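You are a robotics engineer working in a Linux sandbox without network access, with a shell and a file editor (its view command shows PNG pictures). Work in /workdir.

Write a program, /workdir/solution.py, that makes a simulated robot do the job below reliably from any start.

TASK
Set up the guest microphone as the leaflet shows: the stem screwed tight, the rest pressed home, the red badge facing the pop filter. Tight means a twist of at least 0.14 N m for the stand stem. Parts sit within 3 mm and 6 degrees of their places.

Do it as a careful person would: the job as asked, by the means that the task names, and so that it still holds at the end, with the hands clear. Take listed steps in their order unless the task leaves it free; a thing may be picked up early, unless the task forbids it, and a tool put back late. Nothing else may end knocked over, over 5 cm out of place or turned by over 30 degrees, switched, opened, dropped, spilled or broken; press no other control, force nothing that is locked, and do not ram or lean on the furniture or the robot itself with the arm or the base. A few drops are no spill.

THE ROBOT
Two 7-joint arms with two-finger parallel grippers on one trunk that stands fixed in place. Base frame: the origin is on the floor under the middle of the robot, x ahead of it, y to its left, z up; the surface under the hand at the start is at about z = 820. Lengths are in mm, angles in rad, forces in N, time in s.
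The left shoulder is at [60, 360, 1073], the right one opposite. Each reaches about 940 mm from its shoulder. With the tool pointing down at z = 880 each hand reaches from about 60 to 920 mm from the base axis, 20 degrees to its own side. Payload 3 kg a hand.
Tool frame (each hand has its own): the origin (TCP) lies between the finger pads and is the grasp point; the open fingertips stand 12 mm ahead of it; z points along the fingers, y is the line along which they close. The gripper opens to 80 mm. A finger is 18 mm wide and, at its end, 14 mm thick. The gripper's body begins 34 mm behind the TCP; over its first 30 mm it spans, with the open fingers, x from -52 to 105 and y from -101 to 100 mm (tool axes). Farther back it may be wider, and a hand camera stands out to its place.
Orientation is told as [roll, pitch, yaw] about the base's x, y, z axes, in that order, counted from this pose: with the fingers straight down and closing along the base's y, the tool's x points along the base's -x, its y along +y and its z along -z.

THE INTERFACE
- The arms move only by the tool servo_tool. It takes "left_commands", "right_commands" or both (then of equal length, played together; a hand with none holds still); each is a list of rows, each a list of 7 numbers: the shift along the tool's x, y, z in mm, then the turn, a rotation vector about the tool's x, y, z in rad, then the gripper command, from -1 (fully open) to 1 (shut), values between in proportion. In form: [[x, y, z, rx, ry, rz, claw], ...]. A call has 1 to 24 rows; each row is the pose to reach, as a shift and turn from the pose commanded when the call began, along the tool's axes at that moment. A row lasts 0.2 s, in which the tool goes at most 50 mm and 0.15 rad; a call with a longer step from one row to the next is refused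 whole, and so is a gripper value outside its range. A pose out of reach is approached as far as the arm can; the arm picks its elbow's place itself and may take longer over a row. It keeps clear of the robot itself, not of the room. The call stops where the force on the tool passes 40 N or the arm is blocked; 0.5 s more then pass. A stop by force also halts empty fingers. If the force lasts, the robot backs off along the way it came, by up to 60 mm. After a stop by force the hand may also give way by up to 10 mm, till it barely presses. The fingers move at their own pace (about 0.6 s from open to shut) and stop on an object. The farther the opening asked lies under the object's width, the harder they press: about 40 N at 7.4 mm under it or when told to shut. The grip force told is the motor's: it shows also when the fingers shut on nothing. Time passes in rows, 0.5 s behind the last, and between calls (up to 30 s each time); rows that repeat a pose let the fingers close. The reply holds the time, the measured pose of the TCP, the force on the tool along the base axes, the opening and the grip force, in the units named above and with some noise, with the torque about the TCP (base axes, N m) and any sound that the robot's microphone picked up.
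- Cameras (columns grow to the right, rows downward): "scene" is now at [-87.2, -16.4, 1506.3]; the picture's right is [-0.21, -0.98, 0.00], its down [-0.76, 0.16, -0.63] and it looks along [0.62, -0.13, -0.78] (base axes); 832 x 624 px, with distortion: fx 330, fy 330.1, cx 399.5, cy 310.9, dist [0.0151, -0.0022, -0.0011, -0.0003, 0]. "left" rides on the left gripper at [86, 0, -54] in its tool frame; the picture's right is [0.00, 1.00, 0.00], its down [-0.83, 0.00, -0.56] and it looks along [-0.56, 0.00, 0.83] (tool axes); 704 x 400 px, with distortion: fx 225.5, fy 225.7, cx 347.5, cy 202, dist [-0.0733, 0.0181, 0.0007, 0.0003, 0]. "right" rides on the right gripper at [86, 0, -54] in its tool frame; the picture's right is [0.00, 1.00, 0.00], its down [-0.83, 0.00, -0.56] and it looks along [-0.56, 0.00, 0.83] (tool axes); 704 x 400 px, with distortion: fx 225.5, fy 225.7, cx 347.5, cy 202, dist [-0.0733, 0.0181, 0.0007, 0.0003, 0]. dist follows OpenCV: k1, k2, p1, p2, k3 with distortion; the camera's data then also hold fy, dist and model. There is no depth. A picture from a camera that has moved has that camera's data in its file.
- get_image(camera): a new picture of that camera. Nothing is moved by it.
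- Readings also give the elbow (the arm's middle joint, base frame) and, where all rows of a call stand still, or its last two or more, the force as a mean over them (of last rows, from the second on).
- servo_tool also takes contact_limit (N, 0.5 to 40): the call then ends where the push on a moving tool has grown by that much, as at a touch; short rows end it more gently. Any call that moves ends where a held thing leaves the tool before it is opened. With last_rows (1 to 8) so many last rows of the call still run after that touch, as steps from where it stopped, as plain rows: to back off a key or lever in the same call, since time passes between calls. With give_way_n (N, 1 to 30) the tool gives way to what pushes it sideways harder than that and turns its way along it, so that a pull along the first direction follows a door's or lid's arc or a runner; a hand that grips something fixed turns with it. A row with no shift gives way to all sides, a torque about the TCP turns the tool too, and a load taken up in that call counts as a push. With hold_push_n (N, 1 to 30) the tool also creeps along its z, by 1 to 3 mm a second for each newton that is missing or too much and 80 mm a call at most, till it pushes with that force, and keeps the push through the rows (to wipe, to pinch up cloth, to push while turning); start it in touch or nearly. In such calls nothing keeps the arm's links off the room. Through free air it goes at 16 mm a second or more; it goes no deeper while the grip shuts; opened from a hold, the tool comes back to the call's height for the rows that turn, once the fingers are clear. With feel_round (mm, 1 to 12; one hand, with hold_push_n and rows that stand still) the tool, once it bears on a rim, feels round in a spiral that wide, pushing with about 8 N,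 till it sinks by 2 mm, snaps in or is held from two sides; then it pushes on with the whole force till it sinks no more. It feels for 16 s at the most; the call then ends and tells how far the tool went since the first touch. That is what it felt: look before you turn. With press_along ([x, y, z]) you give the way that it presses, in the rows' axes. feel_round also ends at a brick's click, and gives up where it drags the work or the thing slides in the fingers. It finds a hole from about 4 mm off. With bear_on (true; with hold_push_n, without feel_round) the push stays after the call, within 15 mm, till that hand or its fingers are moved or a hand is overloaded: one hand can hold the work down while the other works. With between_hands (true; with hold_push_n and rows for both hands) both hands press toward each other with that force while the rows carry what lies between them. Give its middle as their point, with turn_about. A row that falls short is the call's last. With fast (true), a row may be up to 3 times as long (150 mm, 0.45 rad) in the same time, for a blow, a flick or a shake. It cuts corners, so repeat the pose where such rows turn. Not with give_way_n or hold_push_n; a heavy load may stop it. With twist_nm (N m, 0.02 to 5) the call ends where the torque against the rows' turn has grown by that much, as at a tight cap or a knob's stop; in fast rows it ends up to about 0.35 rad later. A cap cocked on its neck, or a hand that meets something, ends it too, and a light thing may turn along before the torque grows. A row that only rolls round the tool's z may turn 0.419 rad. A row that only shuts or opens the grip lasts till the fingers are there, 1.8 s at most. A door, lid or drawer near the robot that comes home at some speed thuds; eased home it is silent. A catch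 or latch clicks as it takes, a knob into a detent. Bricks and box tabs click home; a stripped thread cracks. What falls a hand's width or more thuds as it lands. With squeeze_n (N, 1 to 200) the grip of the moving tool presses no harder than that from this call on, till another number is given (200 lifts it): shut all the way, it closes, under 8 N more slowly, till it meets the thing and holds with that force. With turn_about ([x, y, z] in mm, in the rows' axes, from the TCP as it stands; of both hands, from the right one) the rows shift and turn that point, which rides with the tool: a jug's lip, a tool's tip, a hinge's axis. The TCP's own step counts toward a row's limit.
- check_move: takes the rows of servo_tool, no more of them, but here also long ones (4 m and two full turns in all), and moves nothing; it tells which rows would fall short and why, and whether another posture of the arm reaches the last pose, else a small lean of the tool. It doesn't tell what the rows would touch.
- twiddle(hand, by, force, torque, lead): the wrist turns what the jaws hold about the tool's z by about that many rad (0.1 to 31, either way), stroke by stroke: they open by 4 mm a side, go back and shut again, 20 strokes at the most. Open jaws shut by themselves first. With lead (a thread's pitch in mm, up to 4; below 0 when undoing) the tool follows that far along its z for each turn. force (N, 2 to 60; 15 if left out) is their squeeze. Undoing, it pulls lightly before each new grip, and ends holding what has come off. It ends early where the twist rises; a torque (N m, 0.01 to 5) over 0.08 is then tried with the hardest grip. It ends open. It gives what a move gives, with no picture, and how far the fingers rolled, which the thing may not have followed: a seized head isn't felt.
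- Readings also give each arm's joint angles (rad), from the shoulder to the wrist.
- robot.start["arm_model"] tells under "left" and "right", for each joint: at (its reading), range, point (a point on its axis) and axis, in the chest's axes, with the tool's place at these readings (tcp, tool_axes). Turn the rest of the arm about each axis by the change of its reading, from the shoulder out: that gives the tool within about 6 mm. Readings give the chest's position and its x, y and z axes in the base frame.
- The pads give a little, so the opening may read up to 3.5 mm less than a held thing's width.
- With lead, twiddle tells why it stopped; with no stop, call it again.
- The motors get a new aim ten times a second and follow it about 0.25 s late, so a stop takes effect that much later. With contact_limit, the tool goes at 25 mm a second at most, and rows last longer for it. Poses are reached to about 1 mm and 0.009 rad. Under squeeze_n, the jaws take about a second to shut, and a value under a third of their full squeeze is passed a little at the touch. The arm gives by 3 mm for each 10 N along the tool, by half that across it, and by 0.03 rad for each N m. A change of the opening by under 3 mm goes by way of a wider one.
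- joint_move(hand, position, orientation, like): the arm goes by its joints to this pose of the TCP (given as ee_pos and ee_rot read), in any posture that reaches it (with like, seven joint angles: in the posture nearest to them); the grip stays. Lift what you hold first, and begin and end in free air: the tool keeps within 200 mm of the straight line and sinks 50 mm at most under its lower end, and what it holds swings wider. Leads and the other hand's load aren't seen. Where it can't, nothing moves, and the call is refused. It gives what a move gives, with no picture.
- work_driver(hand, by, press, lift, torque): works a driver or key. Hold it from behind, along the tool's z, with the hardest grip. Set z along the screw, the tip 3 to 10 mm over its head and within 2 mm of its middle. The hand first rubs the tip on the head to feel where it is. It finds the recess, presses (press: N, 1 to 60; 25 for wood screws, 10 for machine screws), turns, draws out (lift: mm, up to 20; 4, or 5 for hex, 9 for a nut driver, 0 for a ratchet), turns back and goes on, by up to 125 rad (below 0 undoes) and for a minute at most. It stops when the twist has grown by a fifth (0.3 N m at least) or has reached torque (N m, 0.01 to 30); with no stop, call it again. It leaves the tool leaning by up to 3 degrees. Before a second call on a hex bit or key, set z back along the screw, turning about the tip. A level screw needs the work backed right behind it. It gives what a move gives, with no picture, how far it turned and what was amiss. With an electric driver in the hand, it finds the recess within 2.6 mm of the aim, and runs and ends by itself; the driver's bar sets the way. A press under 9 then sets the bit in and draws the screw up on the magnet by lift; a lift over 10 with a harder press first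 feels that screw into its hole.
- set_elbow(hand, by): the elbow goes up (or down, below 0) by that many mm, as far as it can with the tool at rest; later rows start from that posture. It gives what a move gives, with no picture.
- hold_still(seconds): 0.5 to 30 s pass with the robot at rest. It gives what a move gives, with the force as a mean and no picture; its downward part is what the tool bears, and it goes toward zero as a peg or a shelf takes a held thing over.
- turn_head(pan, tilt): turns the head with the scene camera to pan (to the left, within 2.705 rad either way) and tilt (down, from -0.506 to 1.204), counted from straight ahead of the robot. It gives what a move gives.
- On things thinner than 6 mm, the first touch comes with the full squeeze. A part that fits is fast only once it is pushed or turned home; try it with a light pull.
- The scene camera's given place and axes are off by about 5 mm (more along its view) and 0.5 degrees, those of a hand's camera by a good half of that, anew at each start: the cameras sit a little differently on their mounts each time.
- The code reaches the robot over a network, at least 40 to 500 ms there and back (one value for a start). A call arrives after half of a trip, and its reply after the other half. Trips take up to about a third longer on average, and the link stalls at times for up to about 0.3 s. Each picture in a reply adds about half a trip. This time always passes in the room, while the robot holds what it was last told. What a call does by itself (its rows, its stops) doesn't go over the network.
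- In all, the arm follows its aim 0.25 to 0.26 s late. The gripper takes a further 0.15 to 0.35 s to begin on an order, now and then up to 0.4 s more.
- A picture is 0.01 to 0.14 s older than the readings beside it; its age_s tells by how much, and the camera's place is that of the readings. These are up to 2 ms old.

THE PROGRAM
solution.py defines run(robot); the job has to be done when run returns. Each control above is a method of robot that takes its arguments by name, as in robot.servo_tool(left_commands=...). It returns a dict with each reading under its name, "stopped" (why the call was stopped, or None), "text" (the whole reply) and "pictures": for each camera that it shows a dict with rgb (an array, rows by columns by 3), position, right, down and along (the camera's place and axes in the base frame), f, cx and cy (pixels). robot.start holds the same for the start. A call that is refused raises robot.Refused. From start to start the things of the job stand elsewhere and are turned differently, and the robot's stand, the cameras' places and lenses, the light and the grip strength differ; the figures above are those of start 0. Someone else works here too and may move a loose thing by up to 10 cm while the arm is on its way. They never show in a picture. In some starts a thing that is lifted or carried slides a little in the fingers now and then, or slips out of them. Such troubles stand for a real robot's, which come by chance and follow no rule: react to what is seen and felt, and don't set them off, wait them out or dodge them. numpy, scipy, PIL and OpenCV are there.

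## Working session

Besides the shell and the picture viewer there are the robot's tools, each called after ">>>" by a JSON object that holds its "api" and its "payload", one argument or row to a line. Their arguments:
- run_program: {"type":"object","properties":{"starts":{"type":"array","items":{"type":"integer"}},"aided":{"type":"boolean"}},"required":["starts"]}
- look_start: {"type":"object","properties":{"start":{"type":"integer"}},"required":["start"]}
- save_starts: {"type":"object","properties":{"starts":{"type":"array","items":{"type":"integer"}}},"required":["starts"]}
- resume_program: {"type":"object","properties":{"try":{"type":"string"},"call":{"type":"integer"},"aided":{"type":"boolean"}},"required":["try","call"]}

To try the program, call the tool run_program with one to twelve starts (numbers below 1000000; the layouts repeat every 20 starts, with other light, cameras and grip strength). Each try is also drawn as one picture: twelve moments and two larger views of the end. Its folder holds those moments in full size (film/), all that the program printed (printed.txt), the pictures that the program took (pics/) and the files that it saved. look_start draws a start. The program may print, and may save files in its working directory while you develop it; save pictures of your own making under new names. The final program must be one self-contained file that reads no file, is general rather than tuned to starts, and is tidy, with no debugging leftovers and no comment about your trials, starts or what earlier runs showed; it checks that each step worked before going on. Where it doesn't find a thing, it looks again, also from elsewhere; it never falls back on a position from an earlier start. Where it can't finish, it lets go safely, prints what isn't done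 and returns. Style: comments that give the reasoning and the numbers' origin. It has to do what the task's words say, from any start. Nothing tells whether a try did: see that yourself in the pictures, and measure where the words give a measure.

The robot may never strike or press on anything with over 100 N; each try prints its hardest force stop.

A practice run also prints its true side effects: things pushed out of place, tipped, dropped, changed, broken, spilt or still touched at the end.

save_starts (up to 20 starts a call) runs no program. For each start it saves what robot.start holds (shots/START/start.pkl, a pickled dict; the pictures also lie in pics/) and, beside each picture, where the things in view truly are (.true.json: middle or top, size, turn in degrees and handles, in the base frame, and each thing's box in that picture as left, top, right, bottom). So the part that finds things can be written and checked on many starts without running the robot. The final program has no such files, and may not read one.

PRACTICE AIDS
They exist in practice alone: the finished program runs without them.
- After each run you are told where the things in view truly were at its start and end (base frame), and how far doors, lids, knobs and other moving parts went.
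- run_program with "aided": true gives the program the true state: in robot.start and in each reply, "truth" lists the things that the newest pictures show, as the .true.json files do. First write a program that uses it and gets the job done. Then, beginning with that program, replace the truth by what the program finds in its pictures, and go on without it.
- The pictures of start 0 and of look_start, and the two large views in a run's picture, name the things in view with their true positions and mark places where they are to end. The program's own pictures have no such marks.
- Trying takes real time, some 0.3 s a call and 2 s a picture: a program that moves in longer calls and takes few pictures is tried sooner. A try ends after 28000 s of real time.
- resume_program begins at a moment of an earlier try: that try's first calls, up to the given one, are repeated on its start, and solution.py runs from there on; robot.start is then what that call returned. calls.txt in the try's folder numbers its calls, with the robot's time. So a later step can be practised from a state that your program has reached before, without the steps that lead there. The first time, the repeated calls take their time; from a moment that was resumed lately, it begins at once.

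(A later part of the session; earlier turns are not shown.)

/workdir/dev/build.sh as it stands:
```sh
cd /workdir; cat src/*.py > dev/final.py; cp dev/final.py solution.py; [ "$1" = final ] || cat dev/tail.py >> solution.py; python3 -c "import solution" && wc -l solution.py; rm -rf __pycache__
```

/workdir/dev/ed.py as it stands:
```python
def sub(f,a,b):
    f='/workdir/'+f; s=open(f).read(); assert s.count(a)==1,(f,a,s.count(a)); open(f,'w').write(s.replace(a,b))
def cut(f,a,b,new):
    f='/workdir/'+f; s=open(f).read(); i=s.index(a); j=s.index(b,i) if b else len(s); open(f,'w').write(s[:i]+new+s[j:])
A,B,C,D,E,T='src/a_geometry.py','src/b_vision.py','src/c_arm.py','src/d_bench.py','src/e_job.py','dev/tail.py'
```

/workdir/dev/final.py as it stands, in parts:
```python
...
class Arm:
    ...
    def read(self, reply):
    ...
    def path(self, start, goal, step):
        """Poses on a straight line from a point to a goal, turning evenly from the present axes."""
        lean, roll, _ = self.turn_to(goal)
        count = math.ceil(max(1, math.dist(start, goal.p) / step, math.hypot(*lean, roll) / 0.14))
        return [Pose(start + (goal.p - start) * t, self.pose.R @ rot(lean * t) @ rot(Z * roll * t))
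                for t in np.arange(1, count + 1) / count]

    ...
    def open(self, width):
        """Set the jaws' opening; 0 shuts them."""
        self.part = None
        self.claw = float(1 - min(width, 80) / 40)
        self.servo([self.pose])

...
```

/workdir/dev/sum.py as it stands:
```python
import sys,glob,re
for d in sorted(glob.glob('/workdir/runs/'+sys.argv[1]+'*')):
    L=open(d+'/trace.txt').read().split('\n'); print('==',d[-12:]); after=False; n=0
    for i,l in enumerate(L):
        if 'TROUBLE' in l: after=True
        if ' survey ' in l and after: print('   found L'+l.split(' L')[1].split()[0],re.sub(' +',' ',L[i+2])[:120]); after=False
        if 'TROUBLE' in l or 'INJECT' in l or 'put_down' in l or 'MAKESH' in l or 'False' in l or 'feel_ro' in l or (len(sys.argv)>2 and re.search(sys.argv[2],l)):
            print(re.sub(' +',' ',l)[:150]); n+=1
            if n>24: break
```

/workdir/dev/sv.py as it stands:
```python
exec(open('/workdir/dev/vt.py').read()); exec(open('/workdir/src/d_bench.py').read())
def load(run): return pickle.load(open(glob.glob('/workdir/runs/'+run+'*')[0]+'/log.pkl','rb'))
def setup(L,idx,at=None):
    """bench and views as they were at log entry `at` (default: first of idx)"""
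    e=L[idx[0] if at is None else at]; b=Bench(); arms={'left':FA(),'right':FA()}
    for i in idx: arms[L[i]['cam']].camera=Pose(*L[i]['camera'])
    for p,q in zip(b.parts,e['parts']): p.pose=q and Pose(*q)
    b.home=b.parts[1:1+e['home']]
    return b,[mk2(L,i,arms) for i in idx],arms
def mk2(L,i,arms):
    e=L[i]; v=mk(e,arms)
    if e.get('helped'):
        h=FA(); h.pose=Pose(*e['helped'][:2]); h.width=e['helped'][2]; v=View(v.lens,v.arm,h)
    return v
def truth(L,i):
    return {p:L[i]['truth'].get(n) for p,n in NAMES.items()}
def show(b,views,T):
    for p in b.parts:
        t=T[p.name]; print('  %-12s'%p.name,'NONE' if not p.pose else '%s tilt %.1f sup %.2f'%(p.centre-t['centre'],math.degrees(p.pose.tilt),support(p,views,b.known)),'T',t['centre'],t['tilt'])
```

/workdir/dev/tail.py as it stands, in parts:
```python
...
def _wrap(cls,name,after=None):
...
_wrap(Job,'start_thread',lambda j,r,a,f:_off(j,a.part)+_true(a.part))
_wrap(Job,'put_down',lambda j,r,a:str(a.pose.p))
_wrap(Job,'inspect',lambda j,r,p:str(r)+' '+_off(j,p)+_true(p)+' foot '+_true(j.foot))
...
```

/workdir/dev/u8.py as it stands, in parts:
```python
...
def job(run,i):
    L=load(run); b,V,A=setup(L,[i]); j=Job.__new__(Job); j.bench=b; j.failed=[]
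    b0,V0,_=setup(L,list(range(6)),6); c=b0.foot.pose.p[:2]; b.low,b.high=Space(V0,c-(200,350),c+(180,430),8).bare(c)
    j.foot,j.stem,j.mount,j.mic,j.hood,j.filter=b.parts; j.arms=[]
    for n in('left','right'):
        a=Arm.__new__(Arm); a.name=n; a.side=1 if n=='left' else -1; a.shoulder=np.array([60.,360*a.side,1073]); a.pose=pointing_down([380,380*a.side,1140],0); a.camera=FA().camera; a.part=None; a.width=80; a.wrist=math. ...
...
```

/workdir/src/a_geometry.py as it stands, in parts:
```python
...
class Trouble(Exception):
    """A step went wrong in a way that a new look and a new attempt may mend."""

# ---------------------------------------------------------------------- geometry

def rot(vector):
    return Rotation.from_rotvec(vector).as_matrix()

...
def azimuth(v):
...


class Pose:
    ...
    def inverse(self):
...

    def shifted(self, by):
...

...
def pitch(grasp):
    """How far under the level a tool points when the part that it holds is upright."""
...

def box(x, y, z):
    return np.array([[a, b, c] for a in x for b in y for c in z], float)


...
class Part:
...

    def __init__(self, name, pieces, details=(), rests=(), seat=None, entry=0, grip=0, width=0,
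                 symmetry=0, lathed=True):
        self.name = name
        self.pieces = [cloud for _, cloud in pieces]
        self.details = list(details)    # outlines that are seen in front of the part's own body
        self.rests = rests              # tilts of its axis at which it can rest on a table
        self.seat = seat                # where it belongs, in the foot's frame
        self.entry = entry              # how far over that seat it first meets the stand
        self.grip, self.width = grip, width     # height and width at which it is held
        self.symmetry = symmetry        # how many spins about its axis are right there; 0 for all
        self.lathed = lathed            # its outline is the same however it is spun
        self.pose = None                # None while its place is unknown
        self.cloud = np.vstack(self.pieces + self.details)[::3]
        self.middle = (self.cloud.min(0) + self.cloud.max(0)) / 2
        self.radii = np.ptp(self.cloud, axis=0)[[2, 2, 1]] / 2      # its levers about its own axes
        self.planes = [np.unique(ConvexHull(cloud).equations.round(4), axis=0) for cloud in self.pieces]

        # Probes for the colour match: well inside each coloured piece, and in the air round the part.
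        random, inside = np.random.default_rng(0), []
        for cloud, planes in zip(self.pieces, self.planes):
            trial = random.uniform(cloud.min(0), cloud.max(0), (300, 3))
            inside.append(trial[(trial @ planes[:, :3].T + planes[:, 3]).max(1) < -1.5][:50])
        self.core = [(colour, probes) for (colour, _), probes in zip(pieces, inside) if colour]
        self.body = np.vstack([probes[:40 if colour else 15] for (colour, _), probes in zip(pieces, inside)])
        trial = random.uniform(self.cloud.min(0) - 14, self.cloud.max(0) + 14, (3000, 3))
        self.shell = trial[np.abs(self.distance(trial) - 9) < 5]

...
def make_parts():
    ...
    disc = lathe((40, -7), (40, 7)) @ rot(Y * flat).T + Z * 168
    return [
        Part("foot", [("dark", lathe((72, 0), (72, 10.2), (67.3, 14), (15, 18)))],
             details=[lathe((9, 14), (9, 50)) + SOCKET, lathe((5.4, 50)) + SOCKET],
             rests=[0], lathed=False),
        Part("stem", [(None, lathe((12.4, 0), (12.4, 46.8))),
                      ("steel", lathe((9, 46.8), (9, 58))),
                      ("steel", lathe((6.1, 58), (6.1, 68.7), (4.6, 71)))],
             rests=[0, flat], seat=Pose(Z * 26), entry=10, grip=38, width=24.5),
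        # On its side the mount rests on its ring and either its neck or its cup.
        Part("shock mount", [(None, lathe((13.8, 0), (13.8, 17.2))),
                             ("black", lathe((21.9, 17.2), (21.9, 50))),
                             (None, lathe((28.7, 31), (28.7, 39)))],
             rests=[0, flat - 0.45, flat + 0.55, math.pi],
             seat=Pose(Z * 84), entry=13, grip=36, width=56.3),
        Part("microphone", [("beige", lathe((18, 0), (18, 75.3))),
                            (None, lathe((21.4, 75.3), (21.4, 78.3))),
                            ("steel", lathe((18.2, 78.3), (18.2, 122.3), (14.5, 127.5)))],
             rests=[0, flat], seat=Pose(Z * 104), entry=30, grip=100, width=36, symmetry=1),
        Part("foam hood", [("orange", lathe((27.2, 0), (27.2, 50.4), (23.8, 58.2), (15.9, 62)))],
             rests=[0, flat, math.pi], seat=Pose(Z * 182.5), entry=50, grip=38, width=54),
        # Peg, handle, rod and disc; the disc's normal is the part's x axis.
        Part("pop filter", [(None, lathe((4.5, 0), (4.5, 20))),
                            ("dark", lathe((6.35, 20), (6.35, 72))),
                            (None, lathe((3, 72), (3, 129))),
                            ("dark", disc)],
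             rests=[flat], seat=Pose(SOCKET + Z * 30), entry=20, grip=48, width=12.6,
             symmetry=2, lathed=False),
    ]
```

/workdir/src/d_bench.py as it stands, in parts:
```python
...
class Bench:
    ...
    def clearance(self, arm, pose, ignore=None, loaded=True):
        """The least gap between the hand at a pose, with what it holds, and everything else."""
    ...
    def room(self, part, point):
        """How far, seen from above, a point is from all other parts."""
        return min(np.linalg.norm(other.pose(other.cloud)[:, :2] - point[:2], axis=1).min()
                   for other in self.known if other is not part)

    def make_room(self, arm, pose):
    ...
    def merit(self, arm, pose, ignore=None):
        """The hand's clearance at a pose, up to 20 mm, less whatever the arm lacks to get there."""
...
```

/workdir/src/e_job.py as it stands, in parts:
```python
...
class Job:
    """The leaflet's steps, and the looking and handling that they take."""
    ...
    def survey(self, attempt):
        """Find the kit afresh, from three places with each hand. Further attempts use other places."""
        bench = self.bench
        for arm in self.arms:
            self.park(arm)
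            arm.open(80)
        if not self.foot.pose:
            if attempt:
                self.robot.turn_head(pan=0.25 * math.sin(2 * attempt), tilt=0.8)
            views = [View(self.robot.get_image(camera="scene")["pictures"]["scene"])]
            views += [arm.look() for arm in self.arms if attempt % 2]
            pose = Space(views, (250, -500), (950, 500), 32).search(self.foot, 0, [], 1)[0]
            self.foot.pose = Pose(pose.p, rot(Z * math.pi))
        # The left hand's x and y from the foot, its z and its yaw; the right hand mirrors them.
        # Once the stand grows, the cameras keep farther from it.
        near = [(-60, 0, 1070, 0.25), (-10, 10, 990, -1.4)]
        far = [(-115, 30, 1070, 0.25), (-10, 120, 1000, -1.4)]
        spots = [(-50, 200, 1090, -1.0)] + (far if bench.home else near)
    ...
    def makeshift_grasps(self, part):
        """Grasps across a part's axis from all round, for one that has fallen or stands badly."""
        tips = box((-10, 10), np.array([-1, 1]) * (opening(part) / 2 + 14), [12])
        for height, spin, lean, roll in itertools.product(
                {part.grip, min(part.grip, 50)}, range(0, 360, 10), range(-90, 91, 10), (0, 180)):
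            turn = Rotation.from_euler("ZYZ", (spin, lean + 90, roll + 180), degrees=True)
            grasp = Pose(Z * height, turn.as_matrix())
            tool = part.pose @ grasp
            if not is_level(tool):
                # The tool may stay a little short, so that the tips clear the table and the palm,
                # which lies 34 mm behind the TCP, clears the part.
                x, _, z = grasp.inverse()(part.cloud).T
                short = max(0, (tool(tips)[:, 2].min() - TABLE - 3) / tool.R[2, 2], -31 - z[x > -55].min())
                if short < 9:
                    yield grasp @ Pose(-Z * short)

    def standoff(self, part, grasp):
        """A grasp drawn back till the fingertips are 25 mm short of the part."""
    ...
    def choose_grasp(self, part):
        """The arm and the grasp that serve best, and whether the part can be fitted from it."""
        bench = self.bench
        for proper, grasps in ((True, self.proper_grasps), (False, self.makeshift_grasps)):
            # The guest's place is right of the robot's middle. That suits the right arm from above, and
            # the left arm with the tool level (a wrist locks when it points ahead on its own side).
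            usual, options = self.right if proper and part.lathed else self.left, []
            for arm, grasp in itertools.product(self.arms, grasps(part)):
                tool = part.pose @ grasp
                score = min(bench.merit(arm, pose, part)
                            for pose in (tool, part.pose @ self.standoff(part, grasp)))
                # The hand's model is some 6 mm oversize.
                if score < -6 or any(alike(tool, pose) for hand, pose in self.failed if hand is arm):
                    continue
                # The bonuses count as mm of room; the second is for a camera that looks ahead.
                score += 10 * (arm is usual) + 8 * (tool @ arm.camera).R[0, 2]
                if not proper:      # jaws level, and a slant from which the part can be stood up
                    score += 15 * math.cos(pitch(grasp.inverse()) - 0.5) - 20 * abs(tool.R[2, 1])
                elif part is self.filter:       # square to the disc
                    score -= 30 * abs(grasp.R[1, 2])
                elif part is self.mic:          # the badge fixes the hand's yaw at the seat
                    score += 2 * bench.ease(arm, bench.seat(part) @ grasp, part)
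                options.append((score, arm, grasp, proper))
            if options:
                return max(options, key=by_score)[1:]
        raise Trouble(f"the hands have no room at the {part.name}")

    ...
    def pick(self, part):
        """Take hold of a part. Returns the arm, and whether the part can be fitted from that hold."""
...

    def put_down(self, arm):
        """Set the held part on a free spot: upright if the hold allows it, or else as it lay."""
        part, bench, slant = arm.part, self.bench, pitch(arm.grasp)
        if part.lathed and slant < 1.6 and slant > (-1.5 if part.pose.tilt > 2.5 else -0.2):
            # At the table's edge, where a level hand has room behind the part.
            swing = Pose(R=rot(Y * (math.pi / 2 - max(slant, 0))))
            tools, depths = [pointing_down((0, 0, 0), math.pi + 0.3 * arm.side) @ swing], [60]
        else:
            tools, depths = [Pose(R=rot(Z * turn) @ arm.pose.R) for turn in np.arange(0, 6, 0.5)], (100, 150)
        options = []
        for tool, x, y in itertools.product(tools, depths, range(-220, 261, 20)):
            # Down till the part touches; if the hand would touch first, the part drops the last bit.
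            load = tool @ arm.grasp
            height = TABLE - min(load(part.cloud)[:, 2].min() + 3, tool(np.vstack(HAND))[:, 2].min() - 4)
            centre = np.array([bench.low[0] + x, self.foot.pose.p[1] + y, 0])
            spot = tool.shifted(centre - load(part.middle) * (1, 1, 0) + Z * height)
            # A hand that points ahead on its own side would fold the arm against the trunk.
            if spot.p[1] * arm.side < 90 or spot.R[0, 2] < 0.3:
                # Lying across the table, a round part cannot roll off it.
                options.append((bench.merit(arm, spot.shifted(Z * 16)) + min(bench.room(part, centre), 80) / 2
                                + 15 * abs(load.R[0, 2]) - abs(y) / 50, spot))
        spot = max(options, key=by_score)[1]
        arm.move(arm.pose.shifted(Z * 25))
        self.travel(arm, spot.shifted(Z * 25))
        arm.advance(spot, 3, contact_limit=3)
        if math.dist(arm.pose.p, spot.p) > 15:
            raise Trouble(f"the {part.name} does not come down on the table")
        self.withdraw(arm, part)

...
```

>>> {"api": "run_program", "payload": {
  "starts": [60,69,75,63],
  "aided": true
}}

```text
start 60: the program ran to its end; ended at 462 s after 221 calls; force stops 0; side effects: none; picture: runs/033_start60/film.png
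truly, at the start (base frame, mm): guest microphone middle [403.0, -289.0, 884.0], turned -73.0 degrees; stand stem middle [358.0, -223.0, 855.0], turned -69.0 degrees; shock mount middle [526.0, -36.0, 845.0], turned -77.0 degrees; foam hood middle [414.0, -388.0, 851.0], turned 108.0 degrees; pop filter middle [462.0, 80.0, 827.0], turned -90.0 degrees; tumbler middle [700.0, 0.0, 1368.0], turned -90.0 degrees; spray bottle trigger middle [222.0, -645.0, 1045.0], turned to -0.0 degrees (shut 0.0, open 20.0); water jug middle [630.0, 230.0, 925.0], turned -90.0 degrees; leaflet middle [698.0, -130.0, 953.0], turned -91.0 degrees; on air switch middle [808.0, -515.0, 1120.0], turned to -0.0 degrees (shut 0.0, open 24.0); teaspoon middle [420.0, 220.0, 827.0], turned -5.0 degrees; microphone foot middle [470.0, -165.0, 845.0], turned -90.0 degrees; mug middle [315.0, -660.0, 867.0], turned 110.0 degrees; mug middle [430.0, 320.0, 867.0], turned 180.0 degrees; spray bottle middle [185.0, -645.0, 955.0], turned -180.0 degrees; script sheet middle [455.0, -720.0, 820.0], its own corners [[369.0, -815.0, 820.0], [516.0, -833.0, 821.0], [541.0, -625.0, 820.0], [394.0, -607.0, 820.0]], 100% lying open
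truly, at the end (base frame, mm): guest microphone middle [403.0, -290.0, 884.0], turned -73.0 degrees; stand stem middle [431.0, -276.0, 833.0], turned -145.0 degrees; shock mount middle [526.0, -36.0, 845.0], turned -77.0 degrees; foam hood middle [414.0, -388.0, 851.0], turned 108.0 degrees; pop filter middle [462.0, 80.0, 827.0], turned -90.0 degrees; mug middle [430.0, 320.0, 867.0], turned 180.0 degrees; spray bottle trigger middle [222.0, -645.0, 1045.0], turned to -0.0 degrees (shut 0.0, open 20.0); teaspoon middle [420.0, 220.0, 827.0], turned -5.0 degrees; kettle switch middle [563.0, 513.0, 858.0], turned to 0.0 degrees (shut 0.0, open 14.0); water jug middle [630.0, 230.0, 925.0], turned -90.0 degrees; microphone foot middle [470.0, -165.0, 845.0], turned -90.0 degrees; kettle middle [660.0, 537.0, 934.0], turned -90.0 degrees; spray bottle middle [185.0, -645.0, 955.0], turned -180.0 degrees; mug middle [315.0, -660.0, 867.0], turned 110.0 degrees; mug middle [730.0, 270.0, 1369.0], turned 140.0 degrees; kettle base plug middle [808.0, 380.0, 980.0], turned -90.0 degrees
truly, parts that move: spray bottle trigger turns from 0 (shut) to 20 (open) degrees: -0 at the start, -0 to -0 on the way, -0 at the end; on air switch turns from 0 (shut) to 24 (open) degrees: -0 at the start, -0 to -0 on the way, -0 at the end; kettle lid turns from 0 (shut) to 82 (open) degrees: -0 at the start, -0 to -0 on the way, -0 at the end; kettle switch turns from 0 (shut) to 14 (open) degrees: 0 at the start, 0 to 0 on the way, 0 at the end; cards drawer slides from 0 (shut) to 300 (open) mm: 0 at the start, 0 to 0 on the way, 0 at the end; cleaning drawer slides from 0 (shut) to 300 (open) mm: 0 at the start, 0 to 0 on the way, 0 at the end
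Trying again: the stem is not firmly in the fingers.
Trying again: the hands have no room at the stem.
Trying again: the hands have no room at the stem.
Trying again: the hands have no room at the stem.
Trying again: the hands have no room at the stem.
Trying again: the hands have no room at the stem.
Trying again: the hands have no room at the stem.
Trying again: the hands have no room at the stem.
Trying again: the hands have no room at the stem.
Trying again: the hands have no room at the stem.
Trying again: the hands have no room at the stem.
Trying again: the hands have no room at the stem.
Not fitted: stem, shock mount, microphone, foam hood, pop filter.

start 69: the program ran to its end; ended at 1598 s after 740 calls; force stops 0; side effects: none; picture: runs/033_start69/film.png
truly, at the start (base frame, mm): guest microphone middle [504.0, -203.0, 884.0], turned 150.0 degrees; stand stem middle [526.0, 44.0, 855.0], turned 20.0 degrees; shock mount middle [599.0, 65.0, 845.0], turned -91.0 degrees; foam hood middle [610.0, -229.0, 851.0], turned -92.0 degrees; pop filter middle [584.0, 186.0, 827.0], turned -90.0 degrees; microphone foot middle [570.0, -65.0, 845.0], turned -90.0 degrees; teaspoon middle [520.0, 320.0, 827.0], turned -5.0 degrees; leaflet middle [800.0, -102.0, 953.0], turned -89.0 degrees; mug middle [530.0, 420.0, 867.0], turned 180.0 degrees; water jug middle [730.0, 330.0, 925.0], turned -90.0 degrees; tumbler middle [800.0, 200.0, 1368.0], turned -90.0 degrees; spray bottle trigger middle [322.0, -545.0, 1045.0], turned to -0.0 degrees (shut 0.0, open 20.0); tumbler middle [800.0, 100.0, 1368.0], turned -90.0 degrees; cards drawer middle [563.0, -36.0, 691.0], slid to 0.0 (shut 0.0, open 300.0); mug middle [415.0, -560.0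, 867.0], turned 110.0 degrees; spray bottle middle [285.0, -545.0, 955.0], turned 180.0 degrees
truly, at the end (base frame, mm): guest microphone middle [569.0, -65.0, 988.0], turned -91.0 degrees; stand stem middle [570.0, -66.0, 882.0], turned 73.0 degrees; shock mount middle [570.0, -66.0, 929.0], turned -115.0 degrees; foam hood middle [522.0, -225.0, 851.0], turned 174.0 degrees; pop filter middle [584.0, 186.0, 827.0], turned -90.0 degrees; spray bottle trigger middle [322.0, -545.0, 1045.0], turned to -0.0 degrees (shut 0.0, open 20.0); spray bottle middle [285.0, -545.0, 955.0], turned 180.0 degrees; mug middle [530.0, 420.0, 867.0], turned 180.0 degrees; mug middle [415.0, -560.0, 867.0], turned 110.0 degrees; teaspoon middle [520.0, 320.0, 827.0], turned -5.0 degrees; tumbler middle [280.0, -635.0, 866.0], turned -90.0 degrees; water jug middle [730.0, 330.0, 925.0], turned -90.0 degrees; coaster middle [405.0, -675.0, 823.0], turned -73.0 degrees; script sheet middle [555.0, -620.0, 820.0], its own corners [[469.0, -715.0, 820.0], [615.0, -733.0, 821.0], [641.0, -525.0, 820.0], [494.0, -507.0, 820.0]], 100% lying open
truly, parts that move: spray bottle trigger turns from 0 (shut) to 20 (open) degrees: -0 at the start, -0 to -0 on the way, -0 at the end; cards drawer slides from 0 (shut) to 300 (open) mm: 0 at the start, 0 to 0 on the way, 0 at the end; on air switch turns from 0 (shut) to 24 (open) degrees: -0 at the start, -0 to -0 on the way, -0 at the end; cleaning drawer slides from 0 (shut) to 300 (open) mm: 0 at the start, 0 to 0 on the way, 0 at the end
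Trying again: the stem is not firmly in the fingers.
Trying again: the microphone is not firmly in the fingers.
Trying again: the foam hood is not firmly in the fingers.
Trying again: the foam hood is not where it was.
Not fitted: foam hood, pop filter.

start 75: the program ran to its end; ended at 537 s after 224 calls; force stops 0; side effects: none; picture: runs/033_start75/film.png
truly, at the start (base frame, mm): guest microphone middle [381.0, -197.0, 884.0], turned 99.0 degrees; stand stem middle [316.0, 70.0, 855.0], turned -66.0 degrees; shock mount middle [405.0, 60.0, 845.0], turned -80.0 degrees; foam hood middle [483.0, -279.0, 851.0], turned -123.0 degrees; pop filter middle [426.0, 169.0, 827.0], turned -94.0 degrees; succulent middle [660.0, -130.0, 1374.0], turned -90.0 degrees; tumbler middle [650.0, 100.0, 1368.0], turned -90.0 degrees; water jug middle [580.0, 330.0, 925.0], turned -90.0 degrees; leaflet middle [649.0, -65.0, 953.0], turned -90.0 degrees; teaspoon middle [370.0, 320.0, 827.0], turned -5.0 degrees; microphone foot middle [420.0, -65.0, 845.0], turned -90.0 degrees; mug middle [380.0, 420.0, 867.0], turned 180.0 degrees; mug middle [680.0, 370.0, 1369.0], turned 140.0 degrees
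truly, at the end (base frame, mm): guest microphone middle [381.0, -197.0, 884.0], turned 99.0 degrees; stand stem middle [356.0, 21.0, 833.0], turned 37.0 degrees; shock mount middle [405.0, 60.0, 845.0], turned -80.0 degrees; foam hood middle [483.0, -279.0, 851.0], turned -123.0 degrees; pop filter middle [426.0, 169.0, 827.0], turned -94.0 degrees; mug middle [380.0, 420.0, 867.0], turned 180.0 degrees; spray bottle trigger middle [172.0, -545.0, 1045.0], turned to -0.0 degrees (shut 0.0, open 20.0); water jug middle [580.0, 330.0, 925.0], turned -90.0 degrees; teaspoon middle [370.0, 320.0, 827.0], turned -5.0 degrees; mug middle [265.0, -560.0, 867.0], turned 110.0 degrees; spray bottle middle [135.0, -545.0, 955.0], turned 180.0 degrees; kettle lid middle [611.0, 664.0, 1035.0], turned to -0.0 degrees (shut 0.0, open 82.0); on air switch middle [758.0, -415.0, 1120.0], turned to -0.0 degrees (shut 0.0, open 24.0); mug middle [680.0, 370.0, 1369.0], turned 140.0 degrees; kettle switch middle [514.0, 612.0, 858.0], turned to 0.0 degrees (shut 0.0, open 14.0); tumbler middle [650.0, 200.0, 1368.0], turned -90.0 degrees
truly, parts that move: kettle lid turns from 0 (shut) to 82 (open) degrees: -0 at the start, -0 to -0 on the way, -0 at the end; kettle switch turns from 0 (shut) to 14 (open) degrees: 0 at the start, 0 to 0 on the way, 0 at the end; spray bottle trigger turns from 0 (shut) to 20 (open) degrees: -0 at the start, -0 to -0 on the way, -0 at the end; on air switch turns from 0 (shut) to 24 (open) degrees: -0 at the start, -0 to -0 on the way, -0 at the end; cards drawer slides from 0 (shut) to 300 (open) mm: 0 at the start, 0 to 0 on the way, 0 at the end; cleaning drawer slides from 0 (shut) to 300 (open) mm: 0 at the start, 0 to 0 on the way, 0 at the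 end
Trying again: the stem is not firmly in the fingers.
Trying again: the hands have no room at the stem.
Trying again: the hands have no room at the stem.
Trying again: the hands have no room at the stem.
Trying again: the hands have no room at the stem.
Trying again: the hands have no room at the stem.
Trying again: the hands have no room at the stem.
Trying again: the hands have no room at the stem.
Trying again: the hands have no room at the stem.
Trying again: the hands have no room at the stem.
Trying again: the hands have no room at the stem.
Trying again: the hands have no room at the stem.
Not fitted: stem, shock mount, microphone, foam hood, pop filter.

start 63: the program ran to its end; ended at 857 s after 445 calls; force stops 0; side effects: none; picture: runs/033_start63/film.png
truly, at the start (base frame, mm): guest microphone middle [410.0, -200.0, 884.0], turned 90.0 degrees; stand stem middle [455.0, 51.0, 855.0], turned -125.0 degrees; shock mount middle [555.0, 67.0, 845.0], turned -85.0 degrees; foam hood middle [540.0, -240.0, 851.0], turned 121.0 degrees; pop filter middle [459.0, 175.0, 827.0], turned -86.0 degrees; teaspoon middle [420.0, 320.0, 827.0], turned -5.0 degrees; water jug middle [630.0, 330.0, 925.0], turned -90.0 degrees; succulent middle [710.0, -130.0, 1374.0], turned -90.0 degrees; mug middle [430.0, 420.0, 867.0], turned 180.0 degrees; microphone foot middle [470.0, -65.0, 845.0], turned -90.0 degrees; tumbler middle [700.0, 200.0, 1368.0], turned -90.0 degrees; tumbler middle [700.0, 100.0, 1368.0], turned -90.0 degrees; leaflet middle [702.0, -42.0, 953.0], turned -90.0 degrees; mug middle [730.0, 370.0, 1369.0], turned 140.0 degrees; spray bottle trigger middle [222.0, -545.0, 1045.0], turned to -0.0 degrees (shut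 0.0, open 20.0)
truly, at the end (base frame, mm): guest microphone middle [469.0, -65.0, 988.0], turned -88.0 degrees; stand stem middle [469.0, -65.0, 882.0], turned -140.0 degrees; shock mount middle [469.0, -65.0, 929.0], turned -84.0 degrees; foam hood middle [469.0, -65.0, 1034.0], turned 140.0 degrees; pop filter middle [413.0, -65.0, 954.0], turned -90.0 degrees; spray bottle trigger middle [222.0, -545.0, 1045.0], turned to -0.0 degrees (shut 0.0, open 20.0); mug middle [430.0, 420.0, 867.0], turned 180.0 degrees; teaspoon middle [420.0, 320.0, 827.0], turned -5.0 degrees; water jug middle [630.0, 330.0, 925.0], turned -90.0 degrees; spray bottle middle [185.0, -545.0, 955.0], turned 180.0 degrees; mug middle [315.0, -560.0, 867.0], turned 110.0 degrees; script sheet middle [455.0, -620.0, 820.0], its own corners [[369.0, -715.0, 820.0], [515.0, -733.0, 821.0], [541.0, -525.0, 820.0], [394.0, -507.0, 820.0]], 100% lying open; kettle switch middle [564.0, 612.0, 858.0], turned to 0.0 degrees (shut 0.0, open 14.0); mug middle [730.0, 370.0, 1369.0], turned 140.0 degrees; mug middle [685.0, 555.0, 1369.0], turned -110.0 degrees; tumbler middle [700.0, 200.0, 1368.0], turned -90.0 degrees
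truly, parts that move: spray bottle trigger turns from 0 (shut) to 20 (open) degrees: -0 at the start, -0 to -0 on the way, -0 at the end; kettle switch turns from 0 (shut) to 14 (open) degrees: 0 at the start, 0 to 0 on the way, 0 at the end; kettle lid turns from 0 (shut) to 82 (open) degrees: -0 at the start, -0 to -0 on the way, -0 at the end; cards drawer slides from 0 (shut) to 300 (open) mm: 0 at the start, 0 to 0 on the way, 0 at the end; on air switch turns from 0 (shut) to 24 (open) degrees: -0 at the start, -0 to -0 on the way, -0 at the end; cleaning drawer slides from 0 (shut) to 300 (open) mm: 0 at the start, 0 to 0 on the way, 0 at the end; stationery drawer slides from 0 (shut) to 300 (open) mm: 0 at the start, 0 to 0 on the way, 0 at the end
Trying again: the stem is not firmly in the fingers.
Trying again: the microphone is not firmly in the fingers.
Trying again: the foam hood is not firmly in the fingers.
The microphone is set up.
```

```bash
cd /workdir && python3 dev/sum.py 033 | cut -c1-150 | awk '!seen[substr($0,8)]++' | head -70
```

```text
== /033_start60
 63.6 INJECT stem 84 T[393 -204 940] y-42 t1
 67.2 TROUBLE the stem is not firmly in the fingers | stem T[431 -276 833] y-145 t90
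   found L14  stem at [ 431. -277. 832.1] tilt 90.8 spin -144.2 T[431 -276 833] y-145 t90
 99.2 TROUBLE the hands have no room at the stem | stem T[431 -276 833] y-145 t90
   found L20  stem at [ 431. -277.5 832.1] tilt 90.8 spin -144.2 T[431 -276 833] y-145 t90
 138.1 TROUBLE the hands have no room at the stem | stem T[431 -276 833] y-145 t90
   found L26  stem at [ 430.7 -277.1 832.1] tilt 90.8 spin -144.5 T[431 -276 833] y-145 t90
   found L32  stem at [ 430.7 -276.9 832.1] tilt 90.8 spin -144.2 T[431 -276 833] y-145 t90
   found L38  stem at [ 431. -277.1 832.1] tilt 90.8 spin -144.3 T[431 -276 833] y-145 t90
   found L44  stem at [ 430.6 -277.3 832.1] tilt 90.8 spin -144.2 T[431 -276 833] y-145 t90
   found L50  stem at [ 430.6 -276.8 832.1] tilt 90.8 spin -144.5 T[431 -276 833] y-145 t90
   found L56  stem at [ 430.7 -277.3 832.1] tilt 90.8 spin -144.2 T[431 -276 833] y-145 t90
   found L62  stem at [ 430.8 -276.8 832.1] tilt 90.8 spin -144.2 T[431 -276 833] y-145 t90
   found L68  stem at [ 431. -277.2 832.1] tilt 90.8 spin -144.2 T[431 -276 833] y-145 t90
   found L74  stem at [ 430.7 -276.9 832.1] tilt 90.8 spin -144.2 T[431 -276 833] y-145 t90
== /033_start63
 53.9 INJECT stem 51 T[465 -16 911] y-73 t0
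 56.9 TROUBLE the stem is not firmly in the fingers | stem T[466 -15 873] y-71 t1
   found L14  stem at [463.5 38.8 855.5] tilt 0.0 spin 0.0 T[464 38 855] y-117 t0
 450.3 INJECT microphone 62 T[444 -123 1048] y-14 t1
 453.5 TROUBLE the microphone is not firmly in the fingers | microphone T[414 -204 841] y-18 t87
   found L57  microphone at [ 414.3 -204.2 842.3] tilt 88.3 spin 161.1 T[414 -204 841] y-18 t87
 509.8 pick microphone #239 L59 MAKESHIFT right yaw 74 pitch 10 w 35.6 g 20 clear 20
 524.1 put_down right #246 L59 [315.6 93.4 880.6]
 664.6 INJECT foam hood 126 T[515 -181 1101] y124 t0
 668.0 TROUBLE the foam hood is not firmly in the fingers | foam hood T[516 -181 851] y124 t0
   found L88  foam hood at [ 515.1 -180.8 851. ] tilt 0.0 spin -0.0 T[516 -181 851] y124 t0
== /033_start69
 65.3 INJECT stem 48 T[552 -22 913] y53 t0
 68.7 TROUBLE the stem is not firmly in the fingers | stem T[552 -22 873] y53 t1
   found L14  stem at [536. 37.8 855.5] tilt 0.0 spin 0.0 T[536 38 855] y11 t0
 490.1 INJECT microphone 123 T[517 -175 1049] y175 t0
 493.7 TROUBLE the microphone is not firmly in the fingers | microphone T[596 -171 841] y86 t87
   found L55  microphone at [ 595.6 -171.7 842.8] tilt 89.4 spin -94.9 T[596 -171 841] y86 t87
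 570.2 pick microphone #244 L57 MAKESHIFT left yaw 172 pitch -10 w 35.2 g 38 clear -3
 593.9 put_down left #254 L57 [ 421.8 -226.1 921.6]
 751.1 pick foam hood #338 L81 MAKESHIFT right yaw 49 pitch 10 w 53.8 g 38 clear 17
 770.2 put_down right #346 L81 [421.1 92.2 879.5]
 841.9 INJECT foam hood 56 T[540 -17 1106] y-42 t0
 846.6 TROUBLE the foam hood is not firmly in the fingers | foam hood T[489 66 851] y89 t180
   found L96  foam hood at [488.6 65.8 850.6] tilt 178.8 spin 104.7 T[489 66 851] y89 t180
 919.1 pick foam hood #418 L98 MAKESHIFT left yaw 10 pitch -90 w 53.3 g 38 clear 20
 937.0 put_down left #425 L98 [ 523.8 -226.9 914.8]
 988.9 TROUBLE the foam hood is not where it was | foam hood T[548 -292 851] y-5 t180
   found L111  foam hood at [ 548.4 -292.7 848.8] tilt 178.1 spin -140.4 T[548 -292 851] y-5 t180
1050.9 pick foam hood #476 L113 MAKESHIFT right yaw 11 pitch -90 w 53.0 g 38 clear 60
1061.2 put_down right #481 L113 [ 523. -225.9 914.8]
1121.4 pick foam hood #512 L121 MAKESHIFT left yaw 14 pitch -91 w 54.5 g 38 clear 40
1135.4 put_down left #518 L121 [ 521.1 -226.1 914.7]
1199.5 pick foam hood #549 L129 MAKESHIFT left yaw 23 pitch -90 w 54.1 g 38 clear 46
1216.2 put_down left #556 L129 [ 521.5 -224.3 915.8]
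1280.5 pick foam hood #588 L137 MAKESHIFT left yaw 23 pitch -90 w 54.8 g 38 clear 47
1295.7 put_down left #594 L137 [ 521.9 -225.2 912.4]
1355.6 pick foam hood #623 L145 MAKESHIFT left yaw 28 pitch -90 w 52.7 g 38 clear 47
1364.1 put_down left #628 L145 [ 520.2 -224.6 914.6]
1426.2 pick foam hood #659 L153 MAKESHIFT left yaw 25 pitch -90 w 53.3 g 38 clear 47
1442.7 put_down left #666 L153 [ 521.9 -225. 914.9]
== /033_start75
 71.0 INJECT stem 64 T[381 -15 907] y76 t0
 74.7 TROUBLE the stem is not firmly in the fingers | stem T[356 21 833] y37 t90
   found L14  stem at [355.6 21.4 832.9] tilt 89.7 spin -143.3 T[356 21 833] y37 t90
 113.6 TROUBLE the hands have no room at the stem | stem T[356 21 833] y37 t90
   found L20  stem at [355.6 21.8 831.9] tilt 88.7 spin -142.4 T[356 21 833] y37 t90
   found L26  stem at [355.3 21.5 832.4] tilt 89.9 spin -143.1 T[356 21 833] y37 t90
   found L32  stem at [357. 22.3 832.4] tilt 89.9 spin -147.1 T[356 21 833] y37 t90
   found L38  stem at [357.6 18.9 832.2] tilt 89.1 spin -142.3 T[356 21 833] y37 t90
   found L44  stem at [357.5 19.2 832.6] tilt 87.9 spin -141.7 T[356 21 833] y37 t90
   found L50  stem at [355.7 20.8 832.4] tilt 90.1 spin -143.1 T[356 21 833] y37 t90
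   found L56  stem at [355.3 21.5 832.8] tilt 89.3 spin -142.1 T[356 21 833] y37 t90
```

```bash
cd /workdir && cat dev/u8.py | head -30; echo ----; cat dev/u11.py | head -30; echo ----; cat dev/u2.py | head -40
```

```text
exec(open('/workdir/dev/sv.py').read()); exec(open('/workdir/src/c_arm.py').read()+open('/workdir/src/e_job.py').read())
def job(run,i):
    L=load(run); b,V,A=setup(L,[i]); j=Job.__new__(Job); j.bench=b; j.failed=[]
    b0,V0,_=setup(L,list(range(6)),6); c=b0.foot.pose.p[:2]; b.low,b.high=Space(V0,c-(200,350),c+(180,430),8).bare(c)
    j.foot,j.stem,j.mount,j.mic,j.hood,j.filter=b.parts; j.arms=[]
    for n in('left','right'):
        a=Arm.__new__(Arm); a.name=n; a.side=1 if n=='left' else -1; a.shoulder=np.array([60.,360*a.side,1073]); a.pose=pointing_down([380,380*a.side,1140],0); a.camera=FA().camera; a.part=None; a.width=80; a.wrist=math.pi/4*(1); j.arms.append(a)
    j.left,j.right=j.arms; return j
if __name__=='__main__':
  for run,i in [('028_start111',30),('028_start112',37),('028_start114',31),('028_start114',61),('028_start115',30),('027_start109',22),('026_start104',32),('027_start107',25)]:
    j=job(run,i); p=j.bench.parts[len(j.bench.home)+1]; t0=time.time(); n=len(list(j.makeshift_grasps(p)))
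    try: a,g,pr=j.choose_grasp(p); t=p.pose@g; s='%s proper %s yaw %.0f tilt %.0f roll %.0f pitch %.0f clear %.0f'%(a.name,pr,math.degrees(azimuth(t.R[:,1]))-90,180-math.degrees(t.tilt),math.degrees(math.asin(t.R[2,1])),math.degrees(pitch(g.inverse())),j.bench.clearance(a,t,p))
    except Trouble as e: s=str(e)+' best %.0f'%max(j.bench.clearance(j.left,p.pose@g,p) for g in j.makeshift_grasps(p))
    print(run,p.name,p.centre-j.foot.pose.p,'%.0f'%math.degrees(p.pose.tilt),n,s,'%.1fs'%(time.time()-t0))
----
exec(open('/workdir/dev/u8.py').read().split("if __name__")[0])
def last(run):
    return len(load(run))-1
for run,i in [('032_start40',-1),('032_start44',-1),('032_start49',-1),('032_start55',-1),('028_start111',30),('027_start109',22)]:
    if i<0: i=last(run)
    j=job(run,i); b=j.bench; p=b.parts[len(b.home)+1]
    print(run,p.name,(p.centre-j.foot.pose.p).round(),'tilt %.0f az %.0f'%(math.degrees(p.pose.tilt),math.degrees(azimuth(p.pose.R[:,2]))),'high',round(b.high[0]-j.foot.pose.p[0]))
    for extra in (0,4,8):
        G=[g@Pose(-Z*extra) for g in j.makeshift_grasps(p)]
        c=[(b.clearance(j.left,p.pose@g,p),k) for k,g in enumerate(G)]; v,k=max(c); t=p.pose@G[k]
        print('   extra',extra,len(G),'clear %.0f'%v,'tool tilt %.0f'%(180-math.degrees(t.tilt)),'z %.0f'%t.p[2],'merit',[round(max(b.merit(a,p.pose@g,p) for g in G)) for a in j.arms])
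----
exec(open('/workdir/dev/sv.py').read())
# every logged survey: found from the state the program was in ("+" skips the first surveys)
skip='+' in sys.argv
for d in sorted(sum([glob.glob('/workdir/runs/'+a+'*') for a in sys.argv[1:] if a!='+'],[])):
    L=load(d.split('/')[-1]); idx=[i for i,e in enumerate(L) if e['tag']=='survey' and e['cam']!='scene']; seen=set()
    k=0
    while k+6<=len(idx):
        if [L[i]['cam'] for i in idx[k:k+6]]!=['left']*3+['right']*3: k+=1; continue
        g=idx[k:k+6]; first=k==0; k+=6; T=truth(L,g[-1]); key=str([t and np.round(np.array(t['centre'])/6) for t in T.values()])
        if key in seen or (first and skip): continue
        seen.add(key); b,V,A=setup(L,g); t0=time.time()
        if not first:
            for n,a in A.items(): a.camera=Pose(*[e for e in L[6:] if e['cam']==n][0]['camera'])
            r=[i for i in idx if L[i]['home']==L[g[0]]['home']][0] if d.split('/')[-1]>'028' else 0
            b.calibrated=True; b.latest=[mk2(L,i,A) for i in range(6)]; b.before=[mk2(L,i,A) for i in range(r,r+6)]*(r!=g[0]); c=b.foot.pose.p[:2]
            b.low,b.high=Space(b.latest,c-(200,350),c+(180,430),8).bare(c)
        try: b.find_foot(V); b.find_parts(V)
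        except Trouble as t: print(d[-8:],g[0],t); continue
        out=[]
        for p in b.parts:
            if p in b.home: continue
            t=T[p.name]; e=p.pose and np.linalg.norm(p.centre-t['centre'])
            if not first and p.pose and e<2.2 and t['tilt'] in (0,90) and p is not b.parts[len(b.home)+1]: continue
            out.append(p.name[:5]+(' NONE(t%d,z%d)'%(t['tilt'],t['centre'][2]) if not p.pose else ' %.1f/%.2f(t%.0f:%d)'%(e,support(p,V,b.known),math.degrees(p.pose.tilt),t['tilt'])))
        print(d[-12:].replace('_start',' '),g[0],'%.0fs'%(time.time()-t0),' '.join(out),*([np.array(b.low)-b.foot.pose.p[:2],np.array(b.high)-b.foot.pose.p[:2]] if first else []),flush=True)
```

```bash
cd /workdir && cat > dev/u13.py <<'E'
exec(open('/workdir/dev/u8.py').read().split("if __name__")[0])
for run,i in [('033_start60',26),('033_start75',20),('033_start69',97),('033_start69',128)]:
    j=job(run,i); b=j.bench; p=b.parts[len(b.home)+1]
    print(run,p.name,(p.centre-j.foot.pose.p).round(),'tilt %.0f az %.0f'%(math.degrees(p.pose.tilt),math.degrees(azimuth(p.pose.R[:,2]))))
    G=list(j.makeshift_grasps(p)); res=[]
    for g in G:
        t=p.pose@g; s=p.pose@j.standoff(p,g)
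        res.append((round(math.degrees(pitch(g.inverse()))),b.clearance(j.left,t,p),b.clearance(j.left,s,p),max(min(b.merit(a,t,p),b.merit(a,s,p)) for a in j.arms)))
    by={}
    for r in res: by.setdefault(r[0]//10*10,[]).append(r)
    print('  ',len(G),{k:np.round(max(v,key=lambda r:r[3])[1:]).tolist() for k,v in sorted(by.items())})
E
python3 dev/u13.py
```

```text
033_start60 stem [ -39. -112.   12.] tilt 91 az -55
   16 {-180: [-33.0, -31.0, -33.0], -170: [-32.0, -27.0, -32.0], -160: [-31.0, -18.0, -31.0], -150: [-28.0, -10.0, -28.0], -140: [-22.0, 3.0, -22.0], -40: [-26.0, 2.0, -26.0], -30: [-28.0, -10.0, -28.0], -20: [-31.0, -18.0, -31.0], -10: [-32.0, -27.0, -32.0], 0: [-33.0, -31.0, -33.0], 10: [-28.0, -23.0, -28.0], 20: [-23.0, -17.0, -23.0], 30: [-19.0, -4.0, -19.0], 150: [-26.0, -9.0, -26.0], 160: [-26.0, -19.0, -26.0], 170: [-28.0, -23.0, -28.0]}
033_start75 stem [-64.  87.  13.] tilt 90 az 127
   20 {-180: [-10.0, -0.0, -10.0], -170: [-9.0, 4.0, -9.0], -160: [-10.0, 9.0, -10.0], -150: [-17.0, 14.0, -17.0], -30: [-10.0, 14.0, -10.0], -20: [-10.0, 9.0, -10.0], -10: [-9.0, 4.0, -9.0], 0: [-10.0, -0.0, -10.0], 10: [-9.0, 10.0, -9.0], 20: [-10.0, 3.0, -10.0], 30: [-10.0, 8.0, -10.0], 40: [-23.0, 13.0, -23.0], 140: [-8.0, 13.0, -8.0], 150: [-10.0, 8.0, -10.0], 160: [-10.0, 3.0, -10.0], 170: [-9.0, 10.0, -9.0]}
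033_start69 foam hood [-81. 132.  31.] tilt 179 az -90
   72 {-90: [48.0, 71.0, 20.0]}
033_start69 foam hood [ -47. -159.   29.] tilt 179 az 34
   72 {-90: [61.0, 75.0, 20.0]}
```

```bash
cd /workdir && python3 - <<'E'
exec(open('dev/ed.py').read())
sub(A,'''

# ---------------------------------------------------------------------- geometry
''','''

class NoRoom(Trouble):
    """Neither hand can get round a part where it is."""


# ---------------------------------------------------------------------- geometry
''')
sub(A,'''seat=None, entry=0, grip=0, width=0,
''','''seat=None, entry=0, grips=(0,), width=0,
''')
sub(A,'''        self.grip, self.width = grip, width     # height and width at which it is held
''','''        self.grips, self.width = grips, width   # heights at which it can be held, and its width there
        self.grip = grips[0]            # the one from which it is fitted
''')
sub(A,'entry=10, grip=38,','entry=10, grips=[38],')
sub(A,'entry=13, grip=36,','entry=13, grips=[36],')
sub(A,'entry=30, grip=100,','entry=30, grips=[100, 50],')
sub(A,'entry=50, grip=38,','entry=50, grips=[38, 23],')
sub(A,'entry=20, grip=48,','entry=20, grips=[48],')
sub(E,'{part.grip, min(part.grip, 50)}, range(0, 360, 10)','part.grips, range(0, 360, 10)')
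sub(E,'''                if not proper:      # jaws level, and a slant from which the part can be stood up
                    score += 15 * math.cos(pitch(grasp.inverse()) - 0.5) - 20 * abs(tool.R[2, 1])
''','''                if not proper:      # jaws level, and a slant and a height from which it can be stood up
                    score += (15 * math.cos(pitch(grasp.inverse()) - 0.5) - 20 * abs(tool.R[2, 1])
                              + min(0, grasp.p[2] - 35))
''')
sub(E,'raise Trouble(f"the hands have no room','raise NoRoom(f"the hands have no room')
sub(E,'''    def put_down(self, arm):
''','''    def move_aside(self, part):
        """Make room at a part by setting the nearest loose one down elsewhere."""
        gaps = [(np.linalg.norm(other.pose(other.cloud) - part.centre, axis=1).min(), other)
                for other in self.bench.parts[len(self.bench.home) + 2:]]
        gap, other = min(gaps, key=by_score, default=(math.inf, None))
        if gap > 115:       # the gripper's body reaches about 105 mm from the TCP
            raise Trouble(f"the hands have no room at the {part.name}")
        self.put_down(self.pick(other)[0], away_from=part)

    def put_down(self, arm, away_from=None):
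''')
sub(E,'''            # A hand that points ahead on its own side would fold the arm against the trunk.
''','''            if away_from and bench.nearest(load.shifted(spot.p)(part.cloud), away_from.centre) < 130:
                continue
            # A hand that points ahead on its own side would fold the arm against the trunk.
''')
sub(E,'bench.nearest(load.shifted(spot.p)(part.cloud), away_from.centre)','nearest((spot @ arm.grasp)(part.cloud), away_from.centre)')
sub(E,'''        gaps = [(np.linalg.norm(other.pose(other.cloud) - part.centre, axis=1).min(), other)
''','''        gaps = [(nearest(other.pose(other.cloud), part.centre), other)
''')
sub(D,'''        return min(np.linalg.norm(other.pose(other.cloud)[:, :2] - point[:2], axis=1).min()
                   for other in self.known if other is not part)
''','''        return min(nearest(other.pose(other.cloud), point) for other in self.known if other is not part)
''')
sub(A,'''def box(x, y, z):''','''def nearest(points, point):
    """The least distance between some points and another, seen from above."""
    return np.linalg.norm(points[:, :2] - point[:2], axis=1).min()


def box(x, y, z):''')
sub(E,'''        bench = self.bench
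        arm, proper = self.pick(part)
        if not proper:
''','''        bench = self.bench
        try:
            arm, proper = self.pick(part)
        except NoRoom:
            self.move_aside(part)
            return False
        if not proper:
''')
s=open('dev/tail.py').read()
s=s.replace("_wrap(Job,'put_down',lambda j,r,a:str(a.pose.p))","_wrap(Job,'put_down',lambda j,r,a:str(a.pose.p))")
s+='''
# resuming: the start lacks pictures, and some parts may be home
if _os.path.exists('/workdir/dev/home.txt'):
    _H=int(open('/workdir/dev/home.txt').read()); _i0=Job.__init__
    def _i2(self,robot):
        st=dict(robot.start); st['pictures']={}
        for n in('left','right'): r=robot.get_image(camera=n); st['pictures'][n]=r['pictures'][n]; st.update({k:v for k,v in r.items() if k!='pictures'})
        robot.start=st; _i0(self,robot); self.bench.home=self.bench.parts[1:1+_H]
    Job.__init__=_i2
    _f0=Job.fit; Job.fit=lambda self,p:_f0(self,p)
    _sv2=Job.survey; _cur=[0]
    def _w(self):
        full=self.bench.parts
        class L(list):
            def __getitem__(s,k):
                if k==slice(1,None) and not _cur[0]: _cur[0]=1; return list(s)[1+_H:]
                return list.__getitem__(s,k)
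        self.bench.parts=L(full); _w0(self)
    _w0=Job.work; Job.work=_w
'''
open('dev/tail.py','w').write(s)
E
sh dev/build.sh; python3 dev/u13.py | tail -4; mv dev/drop.txt dev/drop_off.txt; echo 0 > dev/home.txt; grep -n "let_go\|survey" runs/033_start60/trace.txt | head -4 | cut -c1-80;  grep -n "let_go\|survey" runs/033_start75/trace.txt | head -4 | cut -c1-80; grep -n "let_go\|survey" runs/033_start69/trace.txt | sed -n 12,16p | cut -c1-80; sed -n 1,3p runs/033_start60/calls.txt | cut -c1-200
```

```text
1505 solution.py
033_start69 foam hood [-81. 132.  31.] tilt 179 az -90
   504 {-140: [21.0, 68.0, 20.0], -130: [22.0, 57.0, 20.0], -120: [21.0, 26.0, 20.0], -110: [22.0, 25.0, 20.0], -100: [45.0, 45.0, 20.0], -90: [48.0, 71.0, 20.0], -80: [22.0, 25.0, 20.0], -70: [22.0, 25.0, 20.0], -60: [18.0, 26.0, 18.0], -50: [1.0, 14.0, 1.0], -40: [-16.0, -0.0, -16.0]}
033_start69 foam hood [ -47. -159.   29.] tilt 179 az 34
   504 {-140: [21.0, 65.0, 20.0], -130: [32.0, 84.0, 20.0], -120: [42.0, 94.0, 20.0], -110: [43.0, 71.0, 20.0], -100: [37.0, 54.0, 20.0], -90: [61.0, 75.0, 20.0], -80: [51.0, 93.0, 20.0], -70: [31.0, 96.0, 20.0], -60: [17.0, 25.0, 17.0], -50: [-1.0, 12.0, -1.0], -40: [-19.0, -4.0, -19.0]}
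1:  30.5  survey  #18 L5 edges -152 132 cams [ 88.4   0.9 -56.4] [ 87.9   0.6 -5
14:  70.3  let_go #38 L8 
15:  99.2  survey  #54 L14 edges -152 132 cams [ 88.4   0.9 -56.4] [ 87.9   0.6 
23:  99.2  let_go #54 L14 
1:  34.6  survey  #18 L5 edges -152 132 cams [ 85.8  -1.6 -57. ] [ 90.2   1.4 -5
14:  78.1  let_go #37 L8 
17: 113.6  survey  #55 L14 edges -152 132 cams [ 85.8  -1.6 -57. ] [ 90.2   1.4 
25: 113.6  let_go #55 L14 
130: 883.7  survey  #405 L96 edges -148 136 cams [ 88.5  -0.4 -59.3] [ 88.3  -0.
140: 972.3  survey  #443 L104 edges -148 136 cams [ 88.5  -0.4 -59.3] [ 88.3  -0
145: 988.9  let_go #448 L105 
146:1023.3  survey  #465 L111 edges -148 136 cams [ 88.5  -0.4 -59.3] [ 88.3  -0
156:1091.8  survey  #498 L119 edges -148 136 cams [ 88.5  -0.4 -59.3] [ 88.3  -0
1 2.8 s servo_tool
2 3.8 s servo_tool
3 5.3 s servo_tool
```

```bash
cd /workdir && python3 - <<'E'
exec(open('dev/ed.py').read())
sub(E,'''                if not proper:      # jaws level, and a slant and a height from which it can be stood up
                    score += (15 * math.cos(pitch(grasp.inverse()) - 0.5) - 20 * abs(tool.R[2, 1])
                              + min(0, grasp.p[2] - 35))
''','''                if not proper:      # jaws level, and a slant from which the part can be stood up
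                    slant = pitch(grasp.inverse())
                    score += 15 * math.cos(slant - 0.5) - 10 * (slant < -1.5) - 20 * abs(tool.R[2, 1])
''')
E
sh dev/build.sh; cat > dev/u14.py <<'E'
exec(open('/workdir/dev/u8.py').read().split("if __name__")[0])
for run,i in [('033_start69',97),('033_start69',128),('033_start69',80),('033_start63',57)]:
    j=job(run,i); p=j.bench.parts[len(j.bench.home)+1]
    a,g,pr=j.choose_grasp(p); t=p.pose@g; print(run,p.name,'tilt %.0f'%math.degrees(p.pose.tilt),a.name,pr,'pitch %.0f clear %.0f'%(math.degrees(pitch(g.inverse())),j.bench.clearance(a,t,p)),g.p)
E
python3 dev/u14.py
```

```text
1505 solution.py
033_start69 foam hood tilt 179 left False pitch -60 clear 17 [-0.  -1.3 20.8]
033_start69 foam hood tilt 179 left False pitch -70 clear 31 [ 0.  0. 23.]
033_start69 foam hood tilt 91 right False pitch 20 clear 13 [ 3.7  0.6 39.4]
033_start63 microphone tilt 0 right True pitch 90 clear 87 [  0.   0. 100.]
```

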